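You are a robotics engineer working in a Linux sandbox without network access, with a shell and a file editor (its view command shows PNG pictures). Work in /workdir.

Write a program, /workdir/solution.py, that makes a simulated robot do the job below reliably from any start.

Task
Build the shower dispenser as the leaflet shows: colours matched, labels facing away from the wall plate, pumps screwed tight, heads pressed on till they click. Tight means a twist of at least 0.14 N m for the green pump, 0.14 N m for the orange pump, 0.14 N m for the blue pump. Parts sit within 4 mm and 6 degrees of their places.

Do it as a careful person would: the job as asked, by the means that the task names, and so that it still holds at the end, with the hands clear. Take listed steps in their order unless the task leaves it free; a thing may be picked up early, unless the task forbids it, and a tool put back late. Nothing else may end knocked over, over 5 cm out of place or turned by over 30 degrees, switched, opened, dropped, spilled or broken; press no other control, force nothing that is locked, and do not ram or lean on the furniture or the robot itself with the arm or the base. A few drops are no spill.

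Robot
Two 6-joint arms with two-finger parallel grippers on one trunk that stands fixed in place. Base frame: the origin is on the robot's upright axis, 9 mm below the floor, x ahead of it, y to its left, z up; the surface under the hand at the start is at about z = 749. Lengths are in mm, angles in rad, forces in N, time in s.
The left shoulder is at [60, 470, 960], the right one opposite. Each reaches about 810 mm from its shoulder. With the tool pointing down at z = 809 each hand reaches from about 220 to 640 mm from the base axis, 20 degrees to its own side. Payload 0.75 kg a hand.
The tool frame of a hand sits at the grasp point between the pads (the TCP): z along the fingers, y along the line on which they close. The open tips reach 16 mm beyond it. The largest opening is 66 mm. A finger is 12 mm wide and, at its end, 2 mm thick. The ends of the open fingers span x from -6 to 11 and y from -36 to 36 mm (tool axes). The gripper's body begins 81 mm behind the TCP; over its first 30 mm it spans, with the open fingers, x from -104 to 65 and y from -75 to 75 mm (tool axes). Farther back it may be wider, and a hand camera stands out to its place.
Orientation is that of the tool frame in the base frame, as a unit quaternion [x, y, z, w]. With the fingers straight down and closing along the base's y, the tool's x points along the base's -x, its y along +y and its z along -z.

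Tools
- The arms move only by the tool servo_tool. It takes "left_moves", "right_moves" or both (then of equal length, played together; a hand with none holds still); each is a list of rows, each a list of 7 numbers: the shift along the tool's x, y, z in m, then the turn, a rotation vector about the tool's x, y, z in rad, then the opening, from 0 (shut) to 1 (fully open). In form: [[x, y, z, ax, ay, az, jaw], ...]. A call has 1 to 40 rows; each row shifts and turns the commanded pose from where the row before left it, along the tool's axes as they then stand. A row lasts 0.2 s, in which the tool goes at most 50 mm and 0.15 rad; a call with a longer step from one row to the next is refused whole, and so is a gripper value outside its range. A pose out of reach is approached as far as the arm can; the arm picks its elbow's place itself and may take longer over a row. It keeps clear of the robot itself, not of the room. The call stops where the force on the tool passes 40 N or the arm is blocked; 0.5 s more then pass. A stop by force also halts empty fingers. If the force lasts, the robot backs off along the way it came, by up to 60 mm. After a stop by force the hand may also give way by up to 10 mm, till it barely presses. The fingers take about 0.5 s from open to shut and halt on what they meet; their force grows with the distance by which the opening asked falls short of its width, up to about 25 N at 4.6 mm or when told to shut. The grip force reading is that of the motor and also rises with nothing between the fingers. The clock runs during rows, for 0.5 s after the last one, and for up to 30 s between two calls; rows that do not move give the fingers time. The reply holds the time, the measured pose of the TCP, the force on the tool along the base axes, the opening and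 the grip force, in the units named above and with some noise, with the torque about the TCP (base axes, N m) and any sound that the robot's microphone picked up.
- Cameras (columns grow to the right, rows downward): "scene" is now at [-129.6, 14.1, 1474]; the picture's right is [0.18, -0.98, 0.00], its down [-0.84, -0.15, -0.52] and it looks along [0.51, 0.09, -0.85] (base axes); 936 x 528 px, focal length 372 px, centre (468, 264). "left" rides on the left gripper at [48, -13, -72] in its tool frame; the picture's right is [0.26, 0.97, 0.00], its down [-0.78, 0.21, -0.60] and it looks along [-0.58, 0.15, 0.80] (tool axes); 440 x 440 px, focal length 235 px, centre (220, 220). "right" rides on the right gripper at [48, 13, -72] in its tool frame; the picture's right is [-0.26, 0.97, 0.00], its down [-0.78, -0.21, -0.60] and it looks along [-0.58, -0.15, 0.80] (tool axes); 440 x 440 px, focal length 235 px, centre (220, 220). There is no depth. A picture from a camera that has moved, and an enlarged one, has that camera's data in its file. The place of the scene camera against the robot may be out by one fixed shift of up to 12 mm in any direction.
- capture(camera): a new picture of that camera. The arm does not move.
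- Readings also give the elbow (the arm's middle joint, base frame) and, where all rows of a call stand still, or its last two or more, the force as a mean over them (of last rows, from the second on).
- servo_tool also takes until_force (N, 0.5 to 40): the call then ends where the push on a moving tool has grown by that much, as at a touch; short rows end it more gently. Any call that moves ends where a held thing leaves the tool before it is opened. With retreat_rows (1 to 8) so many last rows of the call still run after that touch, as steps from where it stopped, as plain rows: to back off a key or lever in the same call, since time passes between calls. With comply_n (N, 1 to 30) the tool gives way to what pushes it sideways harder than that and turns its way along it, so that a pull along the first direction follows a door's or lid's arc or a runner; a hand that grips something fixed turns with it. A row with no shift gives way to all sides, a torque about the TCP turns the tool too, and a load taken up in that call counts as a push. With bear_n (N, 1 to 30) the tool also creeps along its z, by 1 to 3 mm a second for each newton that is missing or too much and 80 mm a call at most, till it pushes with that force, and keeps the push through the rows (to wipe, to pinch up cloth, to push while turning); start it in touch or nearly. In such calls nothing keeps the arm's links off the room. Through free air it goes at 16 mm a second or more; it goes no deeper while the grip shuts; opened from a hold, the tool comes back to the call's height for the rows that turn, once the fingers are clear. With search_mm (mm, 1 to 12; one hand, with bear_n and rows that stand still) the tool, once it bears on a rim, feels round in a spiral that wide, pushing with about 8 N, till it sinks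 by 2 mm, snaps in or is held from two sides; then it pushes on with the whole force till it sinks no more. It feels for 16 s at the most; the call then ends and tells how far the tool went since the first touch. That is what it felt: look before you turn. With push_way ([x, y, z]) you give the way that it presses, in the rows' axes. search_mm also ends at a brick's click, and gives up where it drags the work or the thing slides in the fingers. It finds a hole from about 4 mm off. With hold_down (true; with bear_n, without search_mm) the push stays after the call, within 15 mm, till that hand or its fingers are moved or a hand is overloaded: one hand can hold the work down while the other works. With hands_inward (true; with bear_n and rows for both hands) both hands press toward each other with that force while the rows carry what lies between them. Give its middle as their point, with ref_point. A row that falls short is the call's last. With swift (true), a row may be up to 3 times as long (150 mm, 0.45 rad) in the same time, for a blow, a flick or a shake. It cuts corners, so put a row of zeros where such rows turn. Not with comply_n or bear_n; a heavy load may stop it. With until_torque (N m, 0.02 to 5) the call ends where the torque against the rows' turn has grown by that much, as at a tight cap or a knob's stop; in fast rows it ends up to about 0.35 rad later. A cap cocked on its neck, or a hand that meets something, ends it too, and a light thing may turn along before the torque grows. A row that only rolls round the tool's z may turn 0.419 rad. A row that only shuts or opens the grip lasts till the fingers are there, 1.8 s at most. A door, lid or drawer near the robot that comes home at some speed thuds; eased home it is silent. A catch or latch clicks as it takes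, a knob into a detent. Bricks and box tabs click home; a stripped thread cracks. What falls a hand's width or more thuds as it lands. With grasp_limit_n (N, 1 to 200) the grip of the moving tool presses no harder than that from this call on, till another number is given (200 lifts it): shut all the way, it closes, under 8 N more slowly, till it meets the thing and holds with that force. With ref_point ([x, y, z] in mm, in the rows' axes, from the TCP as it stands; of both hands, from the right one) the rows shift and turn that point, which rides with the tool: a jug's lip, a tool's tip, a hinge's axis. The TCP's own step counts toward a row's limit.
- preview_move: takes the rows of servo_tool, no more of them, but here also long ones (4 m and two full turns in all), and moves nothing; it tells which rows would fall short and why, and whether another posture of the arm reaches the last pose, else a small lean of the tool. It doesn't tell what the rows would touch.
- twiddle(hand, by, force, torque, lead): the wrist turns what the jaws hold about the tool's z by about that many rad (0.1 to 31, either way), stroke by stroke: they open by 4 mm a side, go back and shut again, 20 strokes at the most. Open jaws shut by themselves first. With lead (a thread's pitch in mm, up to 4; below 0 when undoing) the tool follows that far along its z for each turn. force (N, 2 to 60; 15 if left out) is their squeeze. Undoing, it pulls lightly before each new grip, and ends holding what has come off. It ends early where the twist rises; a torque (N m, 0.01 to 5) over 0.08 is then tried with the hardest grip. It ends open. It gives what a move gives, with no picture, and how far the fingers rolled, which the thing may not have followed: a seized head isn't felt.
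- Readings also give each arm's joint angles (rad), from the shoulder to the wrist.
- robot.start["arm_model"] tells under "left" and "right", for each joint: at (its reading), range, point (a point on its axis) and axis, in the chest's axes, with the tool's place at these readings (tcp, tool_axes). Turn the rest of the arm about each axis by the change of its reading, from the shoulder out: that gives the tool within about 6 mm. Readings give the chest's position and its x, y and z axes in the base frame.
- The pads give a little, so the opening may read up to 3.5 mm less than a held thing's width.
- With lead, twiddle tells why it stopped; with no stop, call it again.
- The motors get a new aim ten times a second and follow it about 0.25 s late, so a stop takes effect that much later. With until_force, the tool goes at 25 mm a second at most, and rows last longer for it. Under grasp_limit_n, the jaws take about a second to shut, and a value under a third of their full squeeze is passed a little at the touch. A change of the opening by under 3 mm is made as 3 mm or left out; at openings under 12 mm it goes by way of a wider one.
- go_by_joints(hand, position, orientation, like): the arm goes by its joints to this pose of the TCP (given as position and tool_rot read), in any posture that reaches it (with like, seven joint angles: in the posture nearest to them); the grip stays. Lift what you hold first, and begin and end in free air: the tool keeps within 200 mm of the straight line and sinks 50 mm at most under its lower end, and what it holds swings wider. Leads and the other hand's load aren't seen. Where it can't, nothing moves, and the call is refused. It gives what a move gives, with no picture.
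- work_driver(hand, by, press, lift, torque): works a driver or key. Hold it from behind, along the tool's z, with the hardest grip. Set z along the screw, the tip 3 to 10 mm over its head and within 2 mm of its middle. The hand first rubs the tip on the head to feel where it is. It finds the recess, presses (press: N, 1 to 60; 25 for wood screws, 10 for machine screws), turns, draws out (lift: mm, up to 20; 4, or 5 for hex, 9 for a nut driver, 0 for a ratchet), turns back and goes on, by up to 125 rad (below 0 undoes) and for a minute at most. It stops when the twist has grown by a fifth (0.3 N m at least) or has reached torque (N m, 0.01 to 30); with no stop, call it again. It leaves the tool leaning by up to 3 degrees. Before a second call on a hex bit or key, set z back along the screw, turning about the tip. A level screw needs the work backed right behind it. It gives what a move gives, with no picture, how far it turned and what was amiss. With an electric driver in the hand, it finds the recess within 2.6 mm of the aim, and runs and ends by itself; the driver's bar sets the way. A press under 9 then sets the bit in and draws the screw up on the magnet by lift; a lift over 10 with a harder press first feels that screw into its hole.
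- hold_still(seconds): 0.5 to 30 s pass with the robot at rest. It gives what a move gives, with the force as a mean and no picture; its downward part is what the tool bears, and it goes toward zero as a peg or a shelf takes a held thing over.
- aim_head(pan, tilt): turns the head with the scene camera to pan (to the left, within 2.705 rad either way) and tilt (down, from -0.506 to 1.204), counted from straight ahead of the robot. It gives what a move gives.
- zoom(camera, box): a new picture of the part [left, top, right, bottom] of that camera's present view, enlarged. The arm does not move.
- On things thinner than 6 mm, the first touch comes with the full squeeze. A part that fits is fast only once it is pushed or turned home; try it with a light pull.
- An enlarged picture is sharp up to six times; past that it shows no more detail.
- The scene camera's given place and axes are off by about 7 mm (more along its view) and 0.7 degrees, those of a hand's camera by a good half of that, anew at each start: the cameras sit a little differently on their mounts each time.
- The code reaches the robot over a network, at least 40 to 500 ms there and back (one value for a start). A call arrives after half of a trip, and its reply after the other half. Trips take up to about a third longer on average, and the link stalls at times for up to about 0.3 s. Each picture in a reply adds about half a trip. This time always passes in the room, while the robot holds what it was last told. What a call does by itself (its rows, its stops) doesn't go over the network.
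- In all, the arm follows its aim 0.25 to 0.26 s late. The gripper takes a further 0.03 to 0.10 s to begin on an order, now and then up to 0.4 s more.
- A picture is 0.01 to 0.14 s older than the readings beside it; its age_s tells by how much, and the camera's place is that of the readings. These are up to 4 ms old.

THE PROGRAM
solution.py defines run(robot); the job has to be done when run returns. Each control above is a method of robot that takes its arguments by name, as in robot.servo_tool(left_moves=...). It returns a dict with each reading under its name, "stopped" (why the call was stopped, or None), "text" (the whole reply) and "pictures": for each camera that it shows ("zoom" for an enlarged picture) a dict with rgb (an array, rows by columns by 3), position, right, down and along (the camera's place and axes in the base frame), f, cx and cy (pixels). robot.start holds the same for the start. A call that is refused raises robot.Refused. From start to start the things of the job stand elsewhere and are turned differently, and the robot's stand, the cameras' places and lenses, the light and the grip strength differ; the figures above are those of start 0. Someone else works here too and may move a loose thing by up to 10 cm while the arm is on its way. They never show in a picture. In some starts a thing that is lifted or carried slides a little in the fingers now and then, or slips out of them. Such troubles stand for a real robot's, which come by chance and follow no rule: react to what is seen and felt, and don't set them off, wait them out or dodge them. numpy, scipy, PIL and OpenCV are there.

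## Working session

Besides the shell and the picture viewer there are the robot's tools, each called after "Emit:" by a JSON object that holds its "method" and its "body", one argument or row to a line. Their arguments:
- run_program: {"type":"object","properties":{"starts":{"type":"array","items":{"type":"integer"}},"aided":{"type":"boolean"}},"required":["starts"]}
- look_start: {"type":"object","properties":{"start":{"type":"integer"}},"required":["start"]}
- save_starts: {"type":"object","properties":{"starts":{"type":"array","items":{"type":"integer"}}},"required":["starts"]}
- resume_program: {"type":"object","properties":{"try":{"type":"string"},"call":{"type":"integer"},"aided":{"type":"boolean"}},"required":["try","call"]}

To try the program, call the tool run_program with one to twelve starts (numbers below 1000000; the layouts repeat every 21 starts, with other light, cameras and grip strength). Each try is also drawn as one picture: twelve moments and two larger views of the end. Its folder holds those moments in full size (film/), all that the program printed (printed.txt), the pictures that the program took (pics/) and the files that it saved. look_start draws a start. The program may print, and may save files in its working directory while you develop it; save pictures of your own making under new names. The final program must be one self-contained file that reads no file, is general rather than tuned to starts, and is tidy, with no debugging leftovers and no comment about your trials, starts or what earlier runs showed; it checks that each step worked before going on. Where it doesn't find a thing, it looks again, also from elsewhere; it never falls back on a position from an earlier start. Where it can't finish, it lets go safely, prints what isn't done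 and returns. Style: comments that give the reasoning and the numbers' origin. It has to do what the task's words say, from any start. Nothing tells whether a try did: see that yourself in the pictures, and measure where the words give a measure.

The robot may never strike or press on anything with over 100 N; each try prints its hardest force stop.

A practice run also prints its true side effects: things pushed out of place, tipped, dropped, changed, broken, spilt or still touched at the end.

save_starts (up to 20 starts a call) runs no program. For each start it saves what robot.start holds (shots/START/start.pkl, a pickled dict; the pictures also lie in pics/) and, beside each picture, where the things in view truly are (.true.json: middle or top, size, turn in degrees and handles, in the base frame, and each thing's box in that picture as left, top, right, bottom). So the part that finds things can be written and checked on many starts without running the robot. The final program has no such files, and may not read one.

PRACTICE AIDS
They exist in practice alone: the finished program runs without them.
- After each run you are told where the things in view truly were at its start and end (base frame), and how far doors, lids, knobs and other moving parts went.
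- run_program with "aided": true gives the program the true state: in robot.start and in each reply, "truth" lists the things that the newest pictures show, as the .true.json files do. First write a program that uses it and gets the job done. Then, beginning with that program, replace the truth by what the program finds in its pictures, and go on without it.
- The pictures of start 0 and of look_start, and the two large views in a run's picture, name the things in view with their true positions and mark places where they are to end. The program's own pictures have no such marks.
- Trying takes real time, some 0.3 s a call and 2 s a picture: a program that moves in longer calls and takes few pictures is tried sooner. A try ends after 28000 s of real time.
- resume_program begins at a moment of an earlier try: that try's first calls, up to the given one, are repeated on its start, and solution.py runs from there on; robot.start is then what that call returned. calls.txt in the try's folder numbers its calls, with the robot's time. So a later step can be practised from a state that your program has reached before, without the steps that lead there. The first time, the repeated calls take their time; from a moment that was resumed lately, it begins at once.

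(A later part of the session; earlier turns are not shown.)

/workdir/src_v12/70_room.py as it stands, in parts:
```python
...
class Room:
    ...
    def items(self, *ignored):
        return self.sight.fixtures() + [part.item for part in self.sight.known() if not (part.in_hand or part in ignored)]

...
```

```bash
cd /workdir; cat src/90_job.py
```

```text
# ---------------------------------------------------------------------------------------------
# The job
# ---------------------------------------------------------------------------------------------

# How each kind of part goes on, in heights above a bottle's bottom, as measured on built-up parts.
#   seat:   where it comes to rest by its own weight
#   rim:    the edge that it has to get past
#   levels: those of its own sections that can catch on that edge, in the order in which they meet it
#   slack:  how far off the middle it may be there
#   lever:  how far from its middle it can hang on that edge
#   drop:   how far above its seat it is let go, so that the fingertips touch nothing
Fitting = collections.namedtuple("Fitting", "seat rim levels slack lever drop")
PUMP_HOME, PITCH = 129.2, 3.0  # a pump screws down from its seat to here, in three turns
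FITTINGS = {"bottle": Fitting(0, LIP - FLOOR, [LIP - WALL_TOP, 0], 1.2, 12, 0),  # it passes the wall plate first
            "plate": Fitting(102.5, MOUTH, [PLATE_UNDERSIDE], 0.7, 75, 0.5),
            "collar": Fitting(119.5, MOUTH, [0], 0.7, 12, 4.5),
            "pump": Fitting(138, MOUTH, [TUBE_END, -21], 1, 12, 4),
            "head": Fitting(PUMP_HOME + STEM_TOP - 4, PUMP_HOME + STEM_TOP, [0], 0.7, 0, 0)}
POCKET_PLAY = np.array([0.4, 0.4, 0.05, 0.005, 0.005, 0.015])
SEATED = np.array([0.7, 0.7, 0.4, 0.008, 0.008, FREE])  # the play of a part that is seen to sit
ASKEW = np.radians(20)  # a held part that leans this far has been levered round, and no stirring gets it in
CAP_GRIP = 20.5  # height of the TCP above a cap's lower rim, at which the tips stay clear of the collar
# The twist to screw to (N m): the task's 0.14, the wrist's friction of 0.03, and twice the reading's noise.
TIGHT = 0.25
STEADYING = 7.0  # the push (N) that keeps the dispenser from turning along; by its weight it barely holds 0.14 N m
SPOUT_SLACK = np.radians(2.5)  # under half of the task's 6 degrees
FINISHED_SHAPE = block_shape((-118, -34, 0), (118, 32, 165), TABLE)


class Necks:
    """The frame, level with the bottles' bottoms, that best fits their three mouths as they lean in the pockets."""

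    def __init__(self, bottles):
        self.bottles = bottles

    @property
    def pose(self):
        mouths = np.array([carry(bottle.pose, (0, 0, MOUTH)) for bottle in self.bottles])
        along = turn("z", np.arctan2(*(mouths[2] - mouths[0])[1::-1]))
        misses = mouths @ along[:3, :3] - [(x, 0, MOUTH) for x in STATION.values()]
        return along @ shift(*(misses.min(0) + misses.max(0)) / 2)


class Builder(Handler):
    """The steps of the leaflet. Each can be begun anew after a setback."""

    def __init__(self, robot):
        super().__init__(robot)
        self.offered, self.seated = set(), set()  # the parts that have been above their places, and that sit in them
        self.turns = collections.Counter()  # how far each pump has been screwed
        self.flaws = []  # what is amiss and cannot be mended
        self.site = self.destinations[self.bracket] = Place(self.table, np.eye(4))
        for (kind, material), part in self.parts.items():
            if fitting := FITTINGS.get(kind):
                seat = shift(STATION.get(material, 0), POCKET_Y, FLOOR + fitting.seat)
                self.destinations[part] = Place(self.site, seat, fitting.rim - fitting.seat - fitting.levels[0] + 5)

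    def steps(self):
        def each(task, action):
            return [(task.format(name), functools.partial(action, colour)) for colour, name in COLOURS.items()]

        return [("find the parts", self.take_stock), ("get at the parts", self.free_parts),
                ("stand the bracket within reach", self.place_bracket),
                *each("put the {} bottle in", self.fit_bottle), ("put the neck plate on", self.fit_plate),
                *each("put the {} collar on", self.fit_collar), *each("put the {} pump in", self.fit_pump),
                *each("screw the {} pump tight", self.screw_pump), *each("press the {} head on", self.fit_head)]

    def persist(self, task, action):
        """Tries a step until it works. After each setback it empties the hands and looks everything
        over, since the map may be out of date. Returns whether it worked."""
        troubles = Setback, self.sight.robot.Refused, ValueError  # the last comes of a picture with nothing in it
        for _ in range(9):
            try:
                action()
                trace("stage", self, task)
                return True
            except troubles as trouble:
                print(f"Trying to {task}: {trouble}")
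                trace("setback", self, trouble)
            for arm in 2 * self.arms:
                with contextlib.suppress(*troubles):
                    if arm.held:
                        self.free_hand(arm)
            with contextlib.suppress(*troubles):
                self.survey()
        return False

    def take_stock(self):
        self.survey()
        for arm in self.arms[::-1]:
            self.calibrate(arm)
        for part in self.parts.values():
            # What stays hidden now is looked for again when its turn comes, with fewer things on the table.
            with contextlib.suppress(Setback):
                if not part.known:
                    self.search(part)
                if part.kind == "bottle":
                    self.check_label(part)

    def can_take(self, part, items):
        return Planner(self.room, part, None, grasps_for(part)).least_cost(Place(part, np.eye(4)), items) < 6

    def hemmed_in(self):
        """The small parts that are hard to take, even when all that can be taken is out of the way."""
        left = [part for part in self.sight.loose() if part.kind in ("collar", "pump", "head")]
        while True:
            gone = set(self.sight.loose()) - set(left)
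            free = [part for part in left if self.can_take(part, self.room.items(part, *gone))]
            if not free:
                return left
            left = [part for part in left if part not in free]

    def free_parts(self):
        """Pushes hemmed-in parts into the open while the bottles are still loose to do it with."""
        for part in self.hemmed_in():
            self.examine(part)
        for _ in range(6):
            if not any(self.push_free(part) for part in self.hemmed_in()):
                break

    def choose_site(self):
        """Settles where the bracket is to stand. One hand has to point straight down over every pocket,
        to screw and to press; the other should reach there too, and few things should have to make way."""
        bracket, table = self.bracket, self.table.pose
        poses = level_poses(np.arange(280, 560, 20), np.arange(-440, 441, 20), full_circle(24))
        pockets = carry_each(poses, np.array([(x, 0, 0) for x in STATION.values()]))
        radii = np.array([np.linalg.norm((pockets - arm.model.shoulder[:3, 3])[..., :2], axis=-1) for arm in self.arms])
        keep = (radii.max(2).min(0) < 510) & (radii.min((0, 2)) > 300)
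        poses, costs = poses[keep], np.maximum(radii.max((0, 2)) - 700, 0)[keep] / 35
        outline = carry_each(table @ poses, grid(np.linspace(-118, 118, 9), (-32, 0, 32), (10,)))
        fixed = self.room.items(*self.sight.loose())
        keep = (clearance(fixed, outline, 70) > 0) & (self.sight.inside_rim(outline).min(1) > 55)
        poses, costs, outline = poses[keep], costs[keep], outline[keep]
        for part in self.clearable(bracket):
            crowding = 1 / (1 + np.exp(clearance([part.item], outline, 55 if part.kind == "plate" else 40) / 6))
            costs += crowding * (RELAY_COST if self.can_take(part, self.room.items(part)) else 2 * CLEARING_COST)
        planner = Planner(self.room, bracket, self.site, grasps_for(bracket))
        taking = planner.costs(Place(bracket, np.eye(4)), fixed).min(1)
        putting = np.array([[reach_costs(arm, bracket, table @ poses @ tool, LIFT) for tool in planner.tools]
                            for arm in self.arms])
        costs += np.minimum((taking[..., None] + putting).min((0, 1)), taking.min() + putting.min((0, 1)) + CLEARING_COST)
        # The way there may need a change of hands, for which the table has no room.
        while np.isfinite(costs.min()):
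            self.site.local = poses[costs.argmin()]
            trace("say", "SITE", costs.min(), poses[costs.argmin()][:2, 3], np.degrees(heading(poses[costs.argmin()])))
            planner.items = self.room.items(bracket, *filter(self.crowds_site, self.clearable(bracket)))
            with contextlib.suppress(Setback):
                planner.cheapest(taking)
                return
            costs[np.linalg.norm((poses - self.site.local)[:, :2, (0, 3)] * (50, 1), axis=(1, 2)) < 110] = np.inf
        raise Setback("there is no place to take the bracket to")

    def crowds_site(self, part):
        """Whether the part lies where the dispenser will stand, or so close that no hand will get at it."""
        finished = FINISHED_SHAPE, self.site.pose
        if clearance([finished], carry(part.pose, part.shape.skin), 30 if part.kind == "bottle" else 15) < 0:
            return True
        fixed = self.room.items(self.bracket, *self.sight.loose())
        return part.kind != "bottle" and self.can_take(part, fixed) and not self.can_take(part, [*fixed, finished])

    def place_bracket(self):
        bracket = self.bracket
        bracket.movable, self.room.reserved = True, []
        if bracket in self.lost or not bracket.known:
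            self.search(bracket)
        self.choose_site()
        self.room.reserved = [(bracket, (FINISHED_SHAPE, self.site.pose))]
        for part in self.clearable(bracket):
            if self.crowds_site(part):
                self.put_aside(part)
        self.set_down(*self.bring(bracket, self.site))
        bracket.movable = False

    def shaken(self):
        """Tells the map that the dispenser was touched, so that its parts may have shifted within their play."""
        self.kalman.loosen(self.bracket, 0.2 * TOUCHED)
        for part in self.sight.known():
            if part.holder is self.bracket:
                self.kalman.loosen(part, POCKET_PLAY)

    def look_ahead(self, arm, holder):
        """Sees how the load sits in the fingers, and that the dispenser is still under it. The load hides
        much of that from the hand, so the scene camera looks as well."""
        sight, near = self.sight, self.check_grip(arm, [holder])
        stack = [part for part in near if part.footing is self.bracket]
        picture = sight.picture(sight.scene, carry(self.bracket.pose, FINISHED_SHAPE.corners))
        afar = {part: sight.follow(sight.scene, picture, part, [STILL]) for part in [*stack, arm.held]}
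        trace("look", self, None, afar)
        if not any(near[part] or afar[part] for part in stack) and False in (near[holder], *map(afar.get, stack)):
            raise Setback(f"the {holder.name} is not where it was")

    def look_from_beside(self, arm, place, entry, holder):
        """A small part hides the rim below it, which has its own colour, so the hand steps back to see both."""
        rim, hover, part = shift(z=entry) @ place.pose, self.above(arm, place, entry + 20), arm.held

        def drawback(tool):
            eye = inverse(tool @ arm.camera.local)
            rays = unit(carry(eye @ rim, 5 * CUBE))
            hidden = cast_scene([(part.shape, eye @ tool @ part.local)], rays)[0] < FAR
            return hidden.mean() + rays[:, 1].mean() + FAR * ~within_range(arm.model.solve(tool))

        beside = min((shift(40 * np.cos(a), 40 * np.sin(a)) @ hover for a in full_circle(24)), key=drawback)
        arm.move([limited(arm.model.solve(tool)) for tool in (hover, beside)], 2 * SLOW)
        self.look_ahead(arm, holder)
        self.check_grip(arm, close_on=np.vstack([part.surroundings(4), carry(rim, 20 * CUBE - (0, 0, 20))]))
        arm.move([limited(arm.model.solve(self.above(arm, place, entry + height))) for height in (20, 10)], SLOW)

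    def dip(self, arm, place, level, nudge, enough):
        """Lines the held part up just above the rim and bears down lightly. Returns whether it went deep enough.

        Friction holds a part on the rim's chamfer, so one that stays up is stirred, with the wrist
        taking back what the push has swung it aside.
        """
        part = arm.held
        fitting = FITTINGS[part.kind]
        entry, point = fitting.rim - fitting.seat - level, carry(part.local, (0, 0, level))
        poised = nudge @ self.above(arm, place, entry + 3)
        if not within_range(arm.model.solve(poised)) or lean(part.pose) > ASKEW:
            raise Setback(f"the {part.name} has turned too far in the fingers")
        home_in(arm, poised, fitting.slack, point)
        tool = nudge @ self.above(arm, place, entry - 7)
        q = arm.nearest(tool, point)
        arm.move([q], CREEP, touching=True)
        self.shaken()
        for radius in (0, 1.5, 3):
            if radius:
                back = np.clip(carry(tool, point) - carry(part.pose, (0, 0, level)), -2.5, 2.5)[:2]
                q = q + arm.nearest(shift(*back) @ arm.model.pose, point, wrist_only=True) - arm.q
                arm.stir(q, radius)
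            if fitting.lever:
                self.check_grip(arm, parts=[part])
            depth = entry + place.pose[2, 3] - part.pose[2, 3] - lean(part.pose) * fitting.lever
            trace("say", "STIR" if radius else "FEED", part.name, part.pose[:3, 3] - place.pose[:3, 3] - (0, 0, entry), np.degrees(lean(part.pose)).round(1), "depth %.1f" % depth, level, "elbow %.2f" % arm.q[2])
            if depth > enough or lean(part.pose) > ASKEW:
                break
        return depth > enough

    def feed(self, arm, place, level, holder):
        """Lowers the held part until its section at this level is past the rim. The arm lands about as far
        off as the parts have play, so it may have to hop up and dip again."""
        part = arm.held
        entry = FITTINGS[part.kind].rim - FITTINGS[part.kind].seat - level
        for hop in range(7):
            small = part.kind in ("collar", "head")
            arm.move(arm.line_to(self.above(arm, place, entry + (16 if small else 10))), SLOW)
            if hop and part.kind == "head":
                # A head that is on after all clings to its stem, and has now lifted the pump with it.
                if self.sight.follow(arm.camera, self.sight.picture(arm.camera), holder, [STILL]) is False:
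                    return
            if small:
                self.look_from_beside(arm, place, entry, holder)
            else:
                self.look_ahead(arm, holder)
            # An arm that meets the rim slides away from its shoulder, so it aims a little short. Its give there
            # reads as up to 2.5 mm of depth, and a head goes on by only 4 mm. With each miss it gets likelier
            # that the map itself is off, so the aim spirals outwards and less depth will do.
< truncated lines 258-288 >
...d(arm.camera, self.look(arm)[0], part, rests)
                    and self.sight.find(arm.camera, self.sight.picture(arm.camera, part.surroundings(25)), part, rests)):
                self.kalman.reset(part, self.plate, inverse(self.plate.pose) @ part.pose, [3, 3, 3, 0.1, 0.1, 0.1])
                if self.inspect(part):
                    return True
        return False

    def sits_near(self, part, holder, place, arm=None):
        """Whether the part is seen at its place, stuck on the way there, or fallen beside it.
        If so, it rides on the dispenser in the map."""
        def seen_at(height, sigma, hand=None):
            self.kalman.reset(part, holder, inverse(holder.pose) @ shift(z=height) @ place.pose, sigma)
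            return self.inspect(part, hand)

        last = part.pose
        if (seen_at(0, [1.5, 1.5, 2, 0.03, 0.03, 0.08], arm)
                or seen_at(min(place.travel, 30) / 2, [4, 4, 10, 0.15, 0.15, 0.2])
                or self.plate in self.seated and part.kind != "pump" and self.lies_on_plate(part)):
            self.lost.discard(part)
            return True
        self.kalman.reset(part, None, last, MOVED)
        self.lost.add(part)
        return False

    def fit(self, part, holder, base, local):
        """Puts a part on at a pose in the base's frame, and sees that it sits there."""
        fitting, place = FITTINGS[part.kind], Place(base, local, self.destinations[part].travel)
        # A part that left the fingers right above its place may have fallen into it.
        if not (part in self.lost & self.offered and self.sits_near(part, holder, place)):
            arm, place = self.bring(part, place)
            self.offered.add(part)
            self.look_ahead(arm, holder)
            with venture(arm):
                for level in fitting.levels:
                    self.feed(arm, place, level, holder)
                if part.pose[2, 3] > place.pose[2, 3] + fitting.drop + 1:
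                    arm.move(arm.line_to(self.above(arm, place, fitting.drop)), CREEP, touching=True)
                trace("say", "DOWN", part.pose[:3, 3] - place.pose[:3, 3])
                # The rims are 25 mm up. A part that jams lower down is let go, since pulling would lift the bottle.
                if part.pose[2, 3] > place.pose[2, 3] + 22:
                    raise Setback(f"the {part.name} is still on the rim")
            self.release(arm)
            self.lost.add(part)
            self.shaken()
            withdraw(arm)
            if not self.sits_near(part, holder, place, arm):
                raise Setback(f"the {part.name} is not at its place")
        trace("say", "RESULT", part.name, to_twist(inverse(place.pose) @ part.pose) * (1, 1, 1, 57, 57, 57))
        if part.kind == "pump":  # its cap may stay up on the mouth until it is turned
            place = Place(place, shift(z=np.clip(part.pose[2, 3] - place.pose[2, 3], 0, MOUTH - fitting.seat)))
        miss = inverse(place.pose) @ part.pose
        if abs(miss[:3, 3]).max() > 4 or lean(miss) > np.radians(8):
            raise Setback(f"the {part.name} does not sit right")
        self.kalman.pin(part, holder, inverse(holder.pose) @ place.pose, SEATED)
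        self.seated.add(part)

    def check_label(self, bottle):
        """Whether a bottle is white in front or plain behind. If two views deny it, it is turned round in the map."""
        # Points just under the surface count as hidden in a glancing view, which could not tell the faces apart.
        spots, eyes, denials = grid(np.linspace(-14, 14, 5), (-21.7, 21.7), np.linspace(72, 98, 4)), [], 0
        while denials < 2 and len(eyes) < 4:
            arm = self.view(carry(bottle.pose, spots), 180, eyes)
            picture, points = self.look(arm)[0], carry(bottle.pose, spots)
            eyes.append(arm.camera.pose[:3, 3])
            shown = picture.label_at(picture.pixels(carry(inverse(arm.camera.pose), points)))
            visible = (shown != BLACK) & self.sight.unhidden(eyes[-1], points)
            fitting = ((shown == bottle.material) == (spots[:, 1] > 0))[visible]
            trace("say", "LABEL", len(fitting), fitting.sum())
            if len(fitting) > 5 and fitting.mean() > 0.5:
                return True
            denials += len(fitting) > 5
        if denials:
            self.kalman.reframe(bottle, turn("z", np.pi))
        return not denials

    def fit_bottle(self, colour):
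        bottle = self.parts["bottle", colour]
        if not any(part.holder is self.bracket for part in self.sight.known()):
            self.survey()
            if np.linalg.norm(to_twist(inverse(self.site.pose) @ self.bracket.pose) * np.repeat((1, 75), 3)) > 30:
                self.place_bracket()
        self.fit(bottle, self.bracket, self.bracket, self.destinations[bottle].local)
        if not self.check_label(bottle):
            raise Setback(f"the label of the {bottle.name} faces the wall plate")

    def fit_plate(self):
        necks = Necks([self.parts["bottle", colour] for colour in COLOURS])
        self.fit(self.plate, self.bracket, necks, shift(z=FITTINGS["plate"].seat))

    def fit_collar(self, colour):
        bottle = self.parts["bottle", colour]
        self.fit(self.parts["collar", colour], bottle, bottle, shift(z=FITTINGS["collar"].seat))

    def fit_pump(self, colour):
        bottle = self.parts["bottle", colour]
        self.fit(self.parts["pump", colour], bottle, bottle, shift(z=FITTINGS["pump"].seat))

    def from_above(self, part, headings):
        """The arm and the attitude, among these headings, that best point straight down over a part."""
        attitudes = np.array([turn("z", a) @ turn("y", np.pi) for a in headings])
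        q = np.array([arm.model.solve(shift(*carry(part.pose, (0, 0, 30))) @ attitudes) for arm in self.arms])
        number, choice = np.unravel_index((strain(q) + FAR * ~within_range(q)).argmin(), q.shape[:2])
        return self.arms[number], attitudes[choice]

    def wound_back(self, arm, pump):
        """The tool's pose on the pump's cap, with the wrist rolled anticlockwise nearly to its stop."""
        cap = shift(*carry(pump.pose, (0, 0, CAP_GRIP)))
        tools = np.array([cap @ turn("z", a) @ turn("y", np.pi) for a in full_circle(72)])
        return tools[abs(arm.model.solve(tools)[:, 5] + arm.side * 2.85).argmin()]

    @staticmethod
    def tighten(arm):
        """Turns on in small steps, bearing down ever harder, but not up to the wrist's own stop, which would
        feel like a tight pump. Returns the twist reached, as a mean of three readings."""
        q, twists = arm.q, [0]
        for step in range(1, 10):
            q = q + arm.side * 0.04 * np.eye(6)[5]
            if np.mean(twists) > TIGHT or abs(q[5]) > JOINT_HIGH[5]:
                break
            twists = []
            for _ in range(3):
                arm.play([q] * 2, touching=True, pushes=STEADYING + step)
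                twists.append(arm.twist)
            trace("say", "TWIST", *np.round(twists, 2))
        return np.mean(twists)

    def leave_cap(self, arm, pump):
        """Lets go of a pump and rises off it. The cap can cling to a finger, which would lift the bottles out
        of their pockets, so the jaws first open wide, and do so anew until it is seen to stay behind."""
        arm.play([arm.q], touching=True)
        for again in range(4):
            if again:
                arm.set_jaw(36)
            arm.set_jaw(FULL_OPENING)
            if self.sight.follow(arm.camera, self.sight.picture(arm.camera), pump, [TOUCHED]):
                break
        trace("say", "LEAVE", again)
        arm.jaw = 48
        arm.move(arm.line_to(shift(z=25) @ arm.model.pose), SLOW)

    def screw_pump(self, colour):
        """Screws a pump down in strokes of nearly a turn, until the twist rises with its cap on the collar."""
        pump, stroke = self.parts["pump", colour], 5.7
        arm = self.from_above(pump, full_circle(4))[0]
        arm.jaw = 48
        self.travel(arm, arm.model.solve(shift(z=50) @ self.wound_back(arm, pump)))
        if self.look(arm, [pump])[1][pump] is False and not self.inspect(pump):
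            raise Setback(f"the {pump.name} is not where it was")
        with venture(arm):
            for _ in range(6):
                tool = self.wound_back(arm, pump)
                arm.move([arm.model.solve(shift(z=22) @ tool)], FAST)
                settle(arm, tool, 0.9, (0, 0, 10))
                arm.set_jaw(0)
                if arm.opening < 29:
                    raise Setback(f"the fingers missed the {pump.name}")
                tool = arm.model.pose
                end = arm.nearest(shift(z=-PITCH * stroke / (2 * np.pi)) @ tool, (0, 0, 10))
                start, end[5] = arm.q, arm.q[5] + arm.side * stroke
                resisted = arm.play(np.linspace(start, end, MOST_ROWS + 1)[1:], touching=True, until_torque=0.1,
                                    pushes=np.minimum(2.5 * np.arange(MOST_ROWS) + 2, STEADYING))
                twist = self.tighten(arm) if resisted or arm.twist > 0.15 else 0
                self.turns[pump] += abs(arm.q - start)[5] / (2 * np.pi)
                pump.local = shift(z=arm.model.pose[2, 3] - tool[2, 3]) @ pump.local
                self.shaken()
                self.kalman.loosen(self.bracket, 0.1 * np.eye(6)[5], pump.pivot)
                self.kalman.loosen(pump, [0.2, 0.2, 3, 0.005, 0.005, 0])
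                self.leave_cap(arm, pump)
                verdicts = self.look(arm, [pump], parts=[self.plate, *(self.parts["pump", c] for c in COLOURS)])[1]
                if not any(verdicts[part] for part in verdicts if part is not pump):
                    raise Setback("the dispenser has turned along")
                trace("say", "SCREW", pump.name, pump.local[:3, 3], resisted and resisted[:20], "%.2f" % twist)
                if twist > TIGHT and self.turns[pump] > 2.9 and pump.local[2, 3] < PUMP_HOME + 2.5:
                    self.kalman.pin(pump, pump.holder, shift(z=PUMP_HOME) @ turn("z", heading(pump.local)), SEATED)
                    return withdraw(arm)
        raise Setback(f"the {pump.name} does not get tight")

    def spout_error(self, head):
        """How far the spout is turned from facing straight away from the wall plate."""
        return heading(inverse(self.bracket.pose) @ head.pose)

    def look_down_on(self, head):
        """Brings a hand, pointing straight down, to above a head, and sees how that is turned."""
        arm, attitude = self.from_above(head, heading(head.pose) + np.pi * np.array([-0.5, 0.5]))
        arm.jaw = 50
        self.travel(arm, arm.model.solve(shift(*carry(head.pose, (0, 0, 60))) @ attitude))
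        self.look(arm, [head])
        if not self.look(arm, close_on=head.surroundings(15))[1][head] and not self.inspect(head):
            self.kalman.hand_over(head, None)
            self.lost.add(head)
            self.seated.discard(head)
            raise Setback(f"the {head.name} is not on its pump")
        trace("say", "SPOUT", head.name, "%.1f" % np.degrees(self.spout_error(head)), head.local[:3, 3])
        return arm, attitude

    def turn_spout(self, arm, attitude, head):
        """Turns a head that sits loosely on its stem; once it has clicked, it is locked to the pump."""
        error, arm.jaw = self.spout_error(head), 36
        with venture(arm):
            settle(arm, shift(*carry(head.pose, (0, 0, TIP_REACH + 4))) @ attitude, 0.8, (0, 0, 10))
            arm.set_jaw(0)
            arm.move([arm.q + arm.side * error * np.eye(6)[5]], CREEP, touching=True)
            arm.set_jaw(36)
        arm.move(arm.line_to(shift(z=40) @ arm.model.pose), SLOW)
        head.local = head.local @ turn("z", -error)
        self.kalman.loosen(head, [0.1, 0.1, 0.5, 0.005, 0.005, 0.08])
        self.shaken()

    def press(self, arm, attitude, head):
        """Presses on a head with the nearly shut fingertips, harder and harder, until its click is heard."""
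        tool = shift(*carry(head.pose, (0, 0, HEAD_TOP))) @ attitude @ shift(*-TIPS)
        arm.set_jaw(6)
        with venture(arm):
            settle(arm, shift(z=3) @ tool, 1)
            arm.move([arm.nearest(shift(z=-1) @ tool, TIPS)], CREEP, touching=True)
        tool = shift(*carry(arm.model.pose, TIPS) - carry(tool, TIPS)) @ tool
        for push in range(4, 38, 3):
            # The wrist takes back what the big joints give sideways, which would tip the dispenser over.
            level = shift(z=arm.model.pose[2, 3] - tool[2, 3]) @ tool
            q = np.r_[arm.model.solve(level)[:3], arm.nearest(level, TIPS, wrist_only=True)[3:]]
            stopped = arm.play([q] * 2, touching=True, pushes=(push - 1.5, push))
            clicked = re.search("heard.*(snap|click)", arm.reply["text"])
            trace("say", "PRESS", push, carry(arm.model.pose, TIPS) - carry(tool, TIPS), arm.reply[arm.name + "_ft_force"])
            # A head clicks after 5 mm; tips that have gone much farther have slid off it.
            if clicked or stopped or np.linalg.norm(carry(arm.model.pose, TIPS) - carry(tool, TIPS)) > 8.5:
                break
        if not stopped:
            arm.play([q] * 3, touching=True, pushes=(0.6 * push, 0.3 * push, 1))
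        arm.move(arm.line_to(shift(z=25) @ tool), SLOW)
        self.kalman.loosen(head, [1, 1, 4, 0.06, 0.06, 0.1])
        self.shaken()
        return clicked

    def fit_head(self, colour):
        head, pump = self.parts["head", colour], self.parts["pump", colour]
        if head not in self.seated:
            facing_out = turn("z", heading(inverse(pump.pose) @ self.bracket.pose))
            self.fit(head, pump, pump, shift(z=FITTINGS["head"].seat - PUMP_HOME) @ facing_out)
        for _ in range(4):
            arm, attitude = self.look_down_on(head)
            if np.linalg.norm(head.local[:2, 3]) > 2.5:  # several times its play, so it has to be put on anew
                self.seated.discard(head)
                raise Setback(f"the stem is not in the socket of the {head.name}")
            if abs(self.spout_error(head)) < SPOUT_SLACK:
                break
            self.turn_spout(arm, attitude, head)
        else:
            raise Setback(f"the spout of the {head.name} does not come round")
        if not self.press(arm, attitude, head):
            raise Setback(f"the {head.name} has not clicked")
        self.look_down_on(head)
        if abs(self.spout_error(head)) > np.radians(6):  # turning it back now would loosen the pump
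            self.flaws.append(f"turn the spout of the {head.name} straight")


def run(robot):
    builder = Builder(robot)
    steps = builder.steps()
    while steps and builder.persist(*steps[0]):
        del steps[0]
    for arm in builder.arms:
        builder.persist(f"take the {arm.name} hand away", functools.partial(builder.park, arm))
    undone = builder.flaws + [task for task, _ in steps]
    print("Not done: " + ", ".join(undone) if undone else "The dispenser is built.")
```

```bash
cd /workdir; cat > dev/stands.py <<'E'
import sys,pickle,json,glob,os
import numpy as np
ns=[int(a) for a in sys.argv[1:]] or sorted(int(d) for d in os.listdir('shots'))
def load(n):
    t=json.load(open(f'shots/{n}/pics/000_scene.true.json'))
    return {x['name']:x for x in t['things']}
rows=[]
for n in ns:
    s=pickle.load(open(f'shots/{n}/start.pkl','rb'))
    a,b=load(n),load(n%21)
    ks=[k for k in a if k in b]
    A=np.array([a[k]['centre'][:2] for k in ks]);B=np.array([b[k]['centre'][:2] for k in ks])
    za=(A-A.mean(0))@[1,1j];zb=(B-B.mean(0))@[1,1j]
    ang=np.angle((za*zb.conj()).sum()); res=abs(za-zb*np.exp(1j*ang)).max()
    lf=[x for k,x in a.items() if 'leaflet' in k]
    rows.append((n,np.degrees(ang),*(A.mean(0)-B.mean(0)),res,*s['head pan, tilt']))
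    if abs(np.degrees(ang))>float(os.environ.get('T',8)) or os.environ.get('V'):
        print(n,n%21,'rot %.0f'%np.degrees(ang),'mid',A.mean(0).round(),'ref',B.mean(0).round(),'res %.0f'%res,s['head pan, tilt'],[(x['centre'],x['yaw']) for x in lf])
r=np.array(rows); print(len(r),'starts; pct rot',np.percentile(r[:,1],[0,5,50,95,100]).round(1),'dx',np.percentile(r[:,2],[0,5,50,95,100]).round(),'dy',np.percentile(r[:,3],[0,5,50,95,100]).round(),'pan',np.percentile(r[:,5],[0,5,50,95,100]))
E
V=1 python3 dev/stands.py 212 233 254 275 296 317 338; python3 dev/stands.py | cut -c1-150 | tail -30
```

```text
212 2 rot -45 mid [ 431. -507.] ref [460.  40.] res 1 [-0.531, 0.609] []
233 2 rot 0 mid [460.  40.] ref [460.  40.] res 0 [-0.047, 0.939] [([786.0, 33.0, 875.0], -87.0)]
254 2 rot 0 mid [460.  40.] ref [460.  40.] res 0 [0.262, 0.787] []
275 2 rot 0 mid [460.  40.] ref [460.  40.] res 0 [0.241, 0.805] []
296 2 rot 0 mid [460.  40.] ref [460.  40.] res 0 [0.216, 0.789] []
317 2 rot 0 mid [460.  40.] ref [460.  40.] res 0 [0.068, 1.018] []
338 2 rot 0 mid [460.  40.] ref [460.  40.] res 0 [-0.01, 1.033] []
7 starts; pct rot [-45.  -31.5   0.    0.    0. ] dx [-29. -20.   0.   0.   0.] dy [-547. -383.    0.    0.    0.] pan [-0.531  -0.3858  0.068   0.2557  0.262 ]
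212 2 rot -45 mid [ 431. -507.] ref [460.  40.] res 1 [-0.531, 0.609] []
120 starts; pct rot [-45.   -0.    0.    0.    0.1] dx [-51. -17.   0.  49. 114.] dy [-547.  -54.    0.   98.  102.] pan [-0.531   -0.3682  -0.0315   
```

```bash
cd /workdir; sed -n 256,290p src/90_job.py; python3 -c "
import pickle
s=pickle.load(open('shots/212/start.pkl','rb'));print(s['text'][:1500]); print(s['arm_model']['left'].keys() if hasattr(s['arm_model']['left'],'keys') else '')"
```

```text
            # reads as up to 2.5 mm of depth, and a head goes on by only 4 mm. With each miss it gets likelier
            # that the map itself is off, so the aim spirals outwards and less depth will do.
            inward = unit((arm.model.shoulder - place.pose)[:3, 3] * (1, 1, 0))
            nudge = shift(*0.7 * inward + 0.3 * hop * carry(turn("z", 2.4 * (hop - 1)), inward))
            if self.dip(arm, place, level, nudge, 3 - 0.15 * hop):
                return
        raise Setback(f"the {part.name} does not go in")

    def inspect(self, part, arm=None):
        """Whether a part of the dispenser is seen where the map has it: at once by the hand that has put it there,
        or else from two sides out of three, since a single view can line it up with a place where it is not."""
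        if arm and self.sees(arm, part):
            return True
        eyes, verdicts = [arm.camera.pose[:3, 3]] if arm else [], []
        while len(verdicts) == len(set(verdicts)):
            arm = self.view(carry(part.pose, part.shape.skin), 140 + part.shape.reach, eyes)
            eyes.append(arm.camera.pose[:3, 3])
            verdicts.append(self.sees(arm, part))
        return verdicts[-1]

    def sees(self, arm, part):
        return bool(self.look(arm, [part])[1][part] or self.look(arm, [part], part.surroundings(12))[1][part])

    def lies_on_plate(self, part):
        """Looks for a part that may lie any way up on the neck plate, or on the necks that stand 25 mm above it."""
        height, eyes = self.plate.pose[2, 3] + PLATE_TOP - self.table.pose[2, 3], []
        rests = [shift(z=height + above) @ resting(part.shape, turn("y", tilt) @ turn("z", spin)) for above in (0, 25)
                 for tilt in np.linspace(0, np.pi, 7) for spin in full_circle(int(1 + 11 * np.sin(tilt)))]
        around_its_neck, all_along = STATION[part.material] + np.arange(-40, 41, 20), np.arange(-100, 101, 25)
        for stretch in (around_its_neck, around_its_neck, all_along):
            arm = self.view(carry(self.plate.pose @ shift(z=PLATE_TOP), grid(stretch, (-25, 25), (10, 50))), 180, eyes)
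            eyes.append(arm.camera.pose[:3, 3])
            if (self.sight.find(arm.camera, self.look(arm)[0], part, rests)
                    and self.sight.find(arm.camera, self.sight.picture(arm.camera, part.surroundings(25)), part, rests)):
                self.kalman.reset(part, self.plate, inverse(self.plate.pose) @ part.pose, [3, 3, 3, 0.1, 0.1, 0.1])
t: 0.0
left_position: [283.7, -46.6, 971.4]
left_tool_rot: [0.003, 1.0, 0.007, -0.004]
left_ft_force: [1.7, -2.4, 0.9]
left_wrist_torque: [0.12, 0.0, -0.01]
left_opening: 66.0
left_gripper_force: 0.0
left_joint angles: [1.162, 0.949, 0.0, 0.335, 0.002, 1.874, 1.155]
left_elbow: [171.1, 214.1, 1086.0]
right_position: [348.0, -455.5, 1023.5]
right_tool_rot: [-0.001, 1.0, -0.002, -0.008]
right_ft_force: [-0.5, 0.2, 0.1]
right_wrist_torque: [0.01, 0.04, -0.01]
right_opening: 66.0
right_gripper_force: 0.2
right_joint angles: [0.052, -0.215, 0.0, 1.927, -0.002, 1.445, 0.049]
right_elbow: [54.9, -470.0, 1265.9]
chest position: [0.0, 0.1, 960.0]
chest axes: [[1.0, 0.0, 0.0], [0.0, 1.0, 0.0], [0.0, 0.0, 1.0]]
head pan, tilt: [-0.531, 0.609]
dict_keys(['at', 'range', 'point', 'axis', 'slides', 'tcp', 'tool_axes'])
```

Emit:
{"method": "save_starts", "body": {
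  "starts": [2000,2001,2002,2003,2004,2005,2006,2007,2008,2009,2010,2011,2012,2013,2014,2015,2016,2017,2018,2019]
}}

```text
shots/2000: start.pkl, pics/000_scene.true.json, pics/000_right.true.json, pics/000_left.true.json
shots/2001: start.pkl, pics/000_scene.true.json, pics/000_right.true.json, pics/000_left.true.json
shots/2002: start.pkl, pics/000_scene.true.json, pics/000_right.true.json, pics/000_left.true.json
shots/2003: start.pkl, pics/000_scene.true.json, pics/000_right.true.json, pics/000_left.true.json
shots/2004: start.pkl, pics/000_scene.true.json, pics/000_right.true.json, pics/000_left.true.json
shots/2005: start.pkl, pics/000_scene.true.json, pics/000_right.true.json, pics/000_left.true.json
shots/2006: start.pkl, pics/000_scene.true.json, pics/000_right.true.json, pics/000_left.true.json
shots/2007: start.pkl, pics/000_scene.true.json, pics/000_right.true.json, pics/000_left.true.json
shots/2008: start.pkl, pics/000_scene.true.json, pics/000_right.true.json, pics/000_left.true.json
shots/2009: start.pkl, pics/000_scene.true.json, pics/000_right.true.json, pics/000_left.true.json
shots/2010: start.pkl, pics/000_scene.true.json, pics/000_right.true.json, pics/000_left.true.json
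shots/2011: start.pkl, pics/000_scene.true.json, pics/000_right.true.json, pics/000_left.true.json
shots/2012: start.pkl, pics/000_scene.true.json, pics/000_right.true.json, pics/000_left.true.json
shots/2013: start.pkl, pics/000_scene.true.json, pics/000_right.true.json, pics/000_left.true.json
shots/2014: start.pkl, pics/000_scene.true.json, pics/000_right.true.json, pics/000_left.true.json
shots/2015: start.pkl, pics/000_scene.true.json, pics/000_right.true.json, pics/000_left.true.json
shots/2016: start.pkl, pics/000_scene.true.json, pics/000_right.true.json, pics/000_left.true.json
shots/2017: start.pkl, pics/000_scene.true.json, pics/000_right.true.json, pics/000_left.true.json
shots/2018: start.pkl, pics/000_scene.true.json, pics/000_right.true.json, pics/000_left.true.json
shots/2019: start.pkl, pics/000_scene.true.json, pics/000_right.true.json, pics/000_left.true.json
```

Emit:
{"method": "save_starts", "body": {
  "starts": [2020,2021,2022,2023,2024,2025,2026,2027,2028,2029,2030,2031,2032,2033,2034,2035,2036,2037,2038,2039]
}}

```text
shots/2020: start.pkl, pics/000_scene.true.json, pics/000_right.true.json, pics/000_left.true.json
shots/2021: start.pkl, pics/000_scene.true.json, pics/000_right.true.json, pics/000_left.true.json
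shots/2022: start.pkl, pics/000_scene.true.json, pics/000_right.true.json, pics/000_left.true.json
shots/2023: start.pkl, pics/000_scene.true.json, pics/000_right.true.json, pics/000_left.true.json
shots/2024: start.pkl, pics/000_scene.true.json, pics/000_right.true.json, pics/000_left.true.json
shots/2025: start.pkl, pics/000_scene.true.json, pics/000_right.true.json, pics/000_left.true.json
shots/2026: start.pkl, pics/000_scene.true.json, pics/000_right.true.json, pics/000_left.true.json
shots/2027: start.pkl, pics/000_scene.true.json, pics/000_right.true.json, pics/000_left.true.json
shots/2028: start.pkl, pics/000_scene.true.json, pics/000_right.true.json, pics/000_left.true.json
shots/2029: start.pkl, pics/000_scene.true.json, pics/000_right.true.json, pics/000_left.true.json
shots/2030: start.pkl, pics/000_scene.true.json, pics/000_right.true.json, pics/000_left.true.json
shots/2031: start.pkl, pics/000_scene.true.json, pics/000_right.true.json, pics/000_left.true.json
shots/2032: start.pkl, pics/000_scene.true.json, pics/000_right.true.json, pics/000_left.true.json
shots/2033: start.pkl, pics/000_scene.true.json, pics/000_right.true.json, pics/000_left.true.json
shots/2034: start.pkl, pics/000_scene.true.json, pics/000_right.true.json, pics/000_left.true.json
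shots/2035: start.pkl, pics/000_scene.true.json, pics/000_right.true.json, pics/000_left.true.json
shots/2036: start.pkl, pics/000_scene.true.json, pics/000_right.true.json, pics/000_left.true.json
shots/2037: start.pkl, pics/000_scene.true.json, pics/000_right.true.json, pics/000_left.true.json
shots/2038: start.pkl, pics/000_scene.true.json, pics/000_right.true.json, pics/000_left.true.json
shots/2039: start.pkl, pics/000_scene.true.json, pics/000_right.true.json, pics/000_left.true.json
```

Emit:
{"method": "save_starts", "body": {
  "starts": [2040,2041,2042,2043,2044,2045,2046,2047,2048,2049,2050,2051,2052,2053,2054,2055,2056,2057,2058,2059]
}}

```text
shots/2040: start.pkl, pics/000_scene.true.json, pics/000_right.true.json, pics/000_left.true.json
shots/2041: start.pkl, pics/000_scene.true.json, pics/000_right.true.json, pics/000_left.true.json
shots/2042: start.pkl, pics/000_scene.true.json, pics/000_right.true.json, pics/000_left.true.json
shots/2043: start.pkl, pics/000_scene.true.json, pics/000_right.true.json, pics/000_left.true.json
shots/2044: start.pkl, pics/000_scene.true.json, pics/000_right.true.json, pics/000_left.true.json
shots/2045: start.pkl, pics/000_scene.true.json, pics/000_right.true.json, pics/000_left.true.json
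shots/2046: start.pkl, pics/000_scene.true.json, pics/000_right.true.json, pics/000_left.true.json
shots/2047: start.pkl, pics/000_scene.true.json, pics/000_right.true.json, pics/000_left.true.json
shots/2048: start.pkl, pics/000_scene.true.json, pics/000_right.true.json, pics/000_left.true.json
shots/2049: start.pkl, pics/000_scene.true.json, pics/000_right.true.json, pics/000_left.true.json
shots/2050: start.pkl, pics/000_scene.true.json, pics/000_right.true.json, pics/000_left.true.json
shots/2051: start.pkl, pics/000_scene.true.json, pics/000_right.true.json, pics/000_left.true.json
shots/2052: start.pkl, pics/000_scene.true.json, pics/000_right.true.json, pics/000_left.true.json
shots/2053: start.pkl, pics/000_scene.true.json, pics/000_right.true.json, pics/000_left.true.json
shots/2054: start.pkl, pics/000_scene.true.json, pics/000_right.true.json, pics/000_left.true.json
shots/2055: start.pkl, pics/000_scene.true.json, pics/000_right.true.json, pics/000_left.true.json
shots/2056: start.pkl, pics/000_scene.true.json, pics/000_right.true.json, pics/000_left.true.json
shots/2057: start.pkl, pics/000_scene.true.json, pics/000_right.true.json, pics/000_left.true.json
shots/2058: start.pkl, pics/000_scene.true.json, pics/000_right.true.json, pics/000_left.true.json
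shots/2059: start.pkl, pics/000_scene.true.json, pics/000_right.true.json, pics/000_left.true.json
```

Emit:
{"method": "save_starts", "body": {
  "starts": [2060,2061,2062,2063,2064,2065,2066,2067,2068,2069,2070,2071,2072,2073,2074,2075,2076,2077,2078,2079]
}}

```text
shots/2060: start.pkl, pics/000_scene.true.json, pics/000_right.true.json, pics/000_left.true.json
shots/2061: start.pkl, pics/000_scene.true.json, pics/000_right.true.json, pics/000_left.true.json
shots/2062: start.pkl, pics/000_scene.true.json, pics/000_right.true.json, pics/000_left.true.json
shots/2063: start.pkl, pics/000_scene.true.json, pics/000_right.true.json, pics/000_left.true.json
shots/2064: start.pkl, pics/000_scene.true.json, pics/000_right.true.json, pics/000_left.true.json
shots/2065: start.pkl, pics/000_scene.true.json, pics/000_right.true.json, pics/000_left.true.json
shots/2066: start.pkl, pics/000_scene.true.json, pics/000_right.true.json, pics/000_left.true.json
shots/2067: start.pkl, pics/000_scene.true.json, pics/000_right.true.json, pics/000_left.true.json
shots/2068: start.pkl, pics/000_scene.true.json, pics/000_right.true.json, pics/000_left.true.json
shots/2069: start.pkl, pics/000_scene.true.json, pics/000_right.true.json, pics/000_left.true.json
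shots/2070: start.pkl, pics/000_scene.true.json, pics/000_right.true.json, pics/000_left.true.json
shots/2071: start.pkl, pics/000_scene.true.json, pics/000_right.true.json, pics/000_left.true.json
shots/2072: start.pkl, pics/000_scene.true.json, pics/000_right.true.json, pics/000_left.true.json
shots/2073: start.pkl, pics/000_scene.true.json, pics/000_right.true.json, pics/000_left.true.json
shots/2074: start.pkl, pics/000_scene.true.json, pics/000_right.true.json, pics/000_left.true.json
shots/2075: start.pkl, pics/000_scene.true.json, pics/000_right.true.json, pics/000_left.true.json
shots/2076: start.pkl, pics/000_scene.true.json, pics/000_right.true.json, pics/000_left.true.json
shots/2077: start.pkl, pics/000_scene.true.json, pics/000_right.true.json, pics/000_left.true.json
shots/2078: start.pkl, pics/000_scene.true.json, pics/000_right.true.json, pics/000_left.true.json
shots/2079: start.pkl, pics/000_scene.true.json, pics/000_right.true.json, pics/000_left.true.json
```

Emit:
{"method": "save_starts", "body": {
  "starts": [2080,2081,2082,2083,2084,2085,2086,2087,2088,2089,2090,2091,2092,2093,2094,2095,2096,2097,2098,2099]
}}

```text
shots/2080: start.pkl, pics/000_scene.true.json, pics/000_right.true.json, pics/000_left.true.json
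shots/2081: start.pkl, pics/000_scene.true.json, pics/000_right.true.json, pics/000_left.true.json
shots/2082: start.pkl, pics/000_scene.true.json, pics/000_right.true.json, pics/000_left.true.json
shots/2083: start.pkl, pics/000_scene.true.json, pics/000_right.true.json, pics/000_left.true.json
shots/2084: start.pkl, pics/000_scene.true.json, pics/000_right.true.json, pics/000_left.true.json
shots/2085: start.pkl, pics/000_scene.true.json, pics/000_right.true.json, pics/000_left.true.json
shots/2086: start.pkl, pics/000_scene.true.json, pics/000_right.true.json, pics/000_left.true.json
shots/2087: start.pkl, pics/000_scene.true.json, pics/000_right.true.json, pics/000_left.true.json
shots/2088: start.pkl, pics/000_scene.true.json, pics/000_right.true.json, pics/000_left.true.json
shots/2089: start.pkl, pics/000_scene.true.json, pics/000_right.true.json, pics/000_left.true.json
shots/2090: start.pkl, pics/000_scene.true.json, pics/000_right.true.json, pics/000_left.true.json
shots/2091: start.pkl, pics/000_scene.true.json, pics/000_right.true.json, pics/000_left.true.json
shots/2092: start.pkl, pics/000_scene.true.json, pics/000_right.true.json, pics/000_left.true.json
shots/2093: start.pkl, pics/000_scene.true.json, pics/000_right.true.json, pics/000_left.true.json
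shots/2094: start.pkl, pics/000_scene.true.json, pics/000_right.true.json, pics/000_left.true.json
shots/2095: start.pkl, pics/000_scene.true.json, pics/000_right.true.json, pics/000_left.true.json
shots/2096: start.pkl, pics/000_scene.true.json, pics/000_right.true.json, pics/000_left.true.json
shots/2097: start.pkl, pics/000_scene.true.json, pics/000_right.true.json, pics/000_left.true.json
shots/2098: start.pkl, pics/000_scene.true.json, pics/000_right.true.json, pics/000_left.true.json
shots/2099: start.pkl, pics/000_scene.true.json, pics/000_right.true.json, pics/000_left.true.json
```

```bash
cd /workdir; python3 dev/stands.py | cut -c1-250 | tail -30; du -sh shots
```

```text
212 2 rot -45 mid [ 431. -507.] ref [460.  40.] res 1 [-0.531, 0.609] []
820M	shotsTraceback (most recent call last):
  File "/workdir/dev/stands.py", line 10, in <module>
    a,b=load(n),load(n%21)
                ~~~~^^^^^^
  File "/workdir/dev/stands.py", line 5, in load
    t=json.load(open(f'shots/{n}/pics/000_scene.true.json'))
                ~~~~^^^^^^^^^^^^^^^^^^^^^^^^^^^^^^^^^^^^^^^
FileNotFoundError: [Errno 2] No such file or directory: 'shots/20/pics/000_scene.true.json'
```

```bash
cd /workdir; sed -i 's/a,b=load(n),load(n%21)/a,b=load(n),load(n%21 if n%21!=20 else 2015)/' dev/stands.py; python3 dev/stands.py | cut -c1-250 | tail -30; V=1 python3 dev/stands.py | awk '{print $2, $4, $6,$7,$8}' | sort -n | uniq -c | head -70
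```

```text
212 2 rot -45 mid [ 431. -507.] ref [460.  40.] res 1 [-0.531, 0.609] []
220 starts; pct rot [-45.   -0.    0.    0.    0.1] dx [-51. -23.   0.  49. 114.] dy [-547.  -84.    0.   98.  147.] pan [-0.531   -0.372   -0.0435   0.23225  0.309  ]
      6 0 -0 [454. 62.] ref
      3 0 -0 [502. 10.] ref
      1 starts; rot -0. 0. 0.
      5 1 -0 [442. 3.] ref
      3 1 -0 [465. -7.] ref
      1 1 0 [465. -7.] ref
      1 2 -45 [ 431. -507.]
     28 2 0 [460. 40.] ref
      4 3 -0 [373. 44.] ref
      4 3 -0 [487. -40.] ref
      1 3 0 [373. 44.] ref
      1 4 -0 [ 428. -145.]
      2 4 -0 [ 438. -163.]
      1 4 -0 [ 450. -146.]
      4 4 -0 [ 458. -163.]
      1 4 0 [ 450. -146.]
      4 5 -0 [456. 32.] ref
      5 5 0 [456. 32.] ref
      1 5 0 [514. -10.] ref
      2 6 -0 [398. 2.] ref
      1 6 0 [398. 2.] ref
      7 6 0 [449. -47.] ref
      3 7 -0 [420. -61.] ref
      2 7 0 [420. -61.] ref
      5 7 0 [470. -10.] ref
      1 8 -0 [464. -51.] ref
      2 8 0 [ 535. -130.]
      3 8 0 [ 543. -169.]
      3 8 0 [457. -12.] ref
      1 8 0 [465. -51.] ref
      1 9 -0 [450. -57.] ref
      2 9 -0 [473. 43.] ref
      7 9 0 [426. -59.] ref
      2 10 -0 [ 412. -117.]
      3 10 -0 [ 438. -115.]
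      4 10 0 [462. -66.] ref
      1 10 0 [487. -64.] ref
      8 11 0 [450. -11.] ref
      2 11 0 [498. 41.] ref
      3 12 0 [414. -50.] ref
      3 12 0 [419. 2.] ref
      4 12 0 [430. -27.] ref
     10 13 -0 [ 456. -125.]
      3 14 -0 [497. 8.] ref
      7 14 0 [513. -91.] ref
      2 15 -0 [ 452. -108.]
      3 15 -0 [501. -57.] ref
      3 15 0 [ 453. -108.]
      2 15 0 [501. -57.] ref
     10 16 -0 [486. 79.] ref
      2 17 -0 [440. -96.] ref
      1 17 0 [440. -95.] ref
      1 17 0 [458. 18.] ref
      5 17 0 [463. 2.] ref
      1 17 0 [495. -42.] ref
      9 18 -0 [456. -92.] ref
      1 18 0 [ 451. -109.]
      4 19 -0 [ 439. -168.]
      6 19 0 [461. -70.] ref
      3 20 -0 [ 513. -191.]
      1 20 -0 [ 513. -192.]
      1 20 -0 [482. -45.] ref
```

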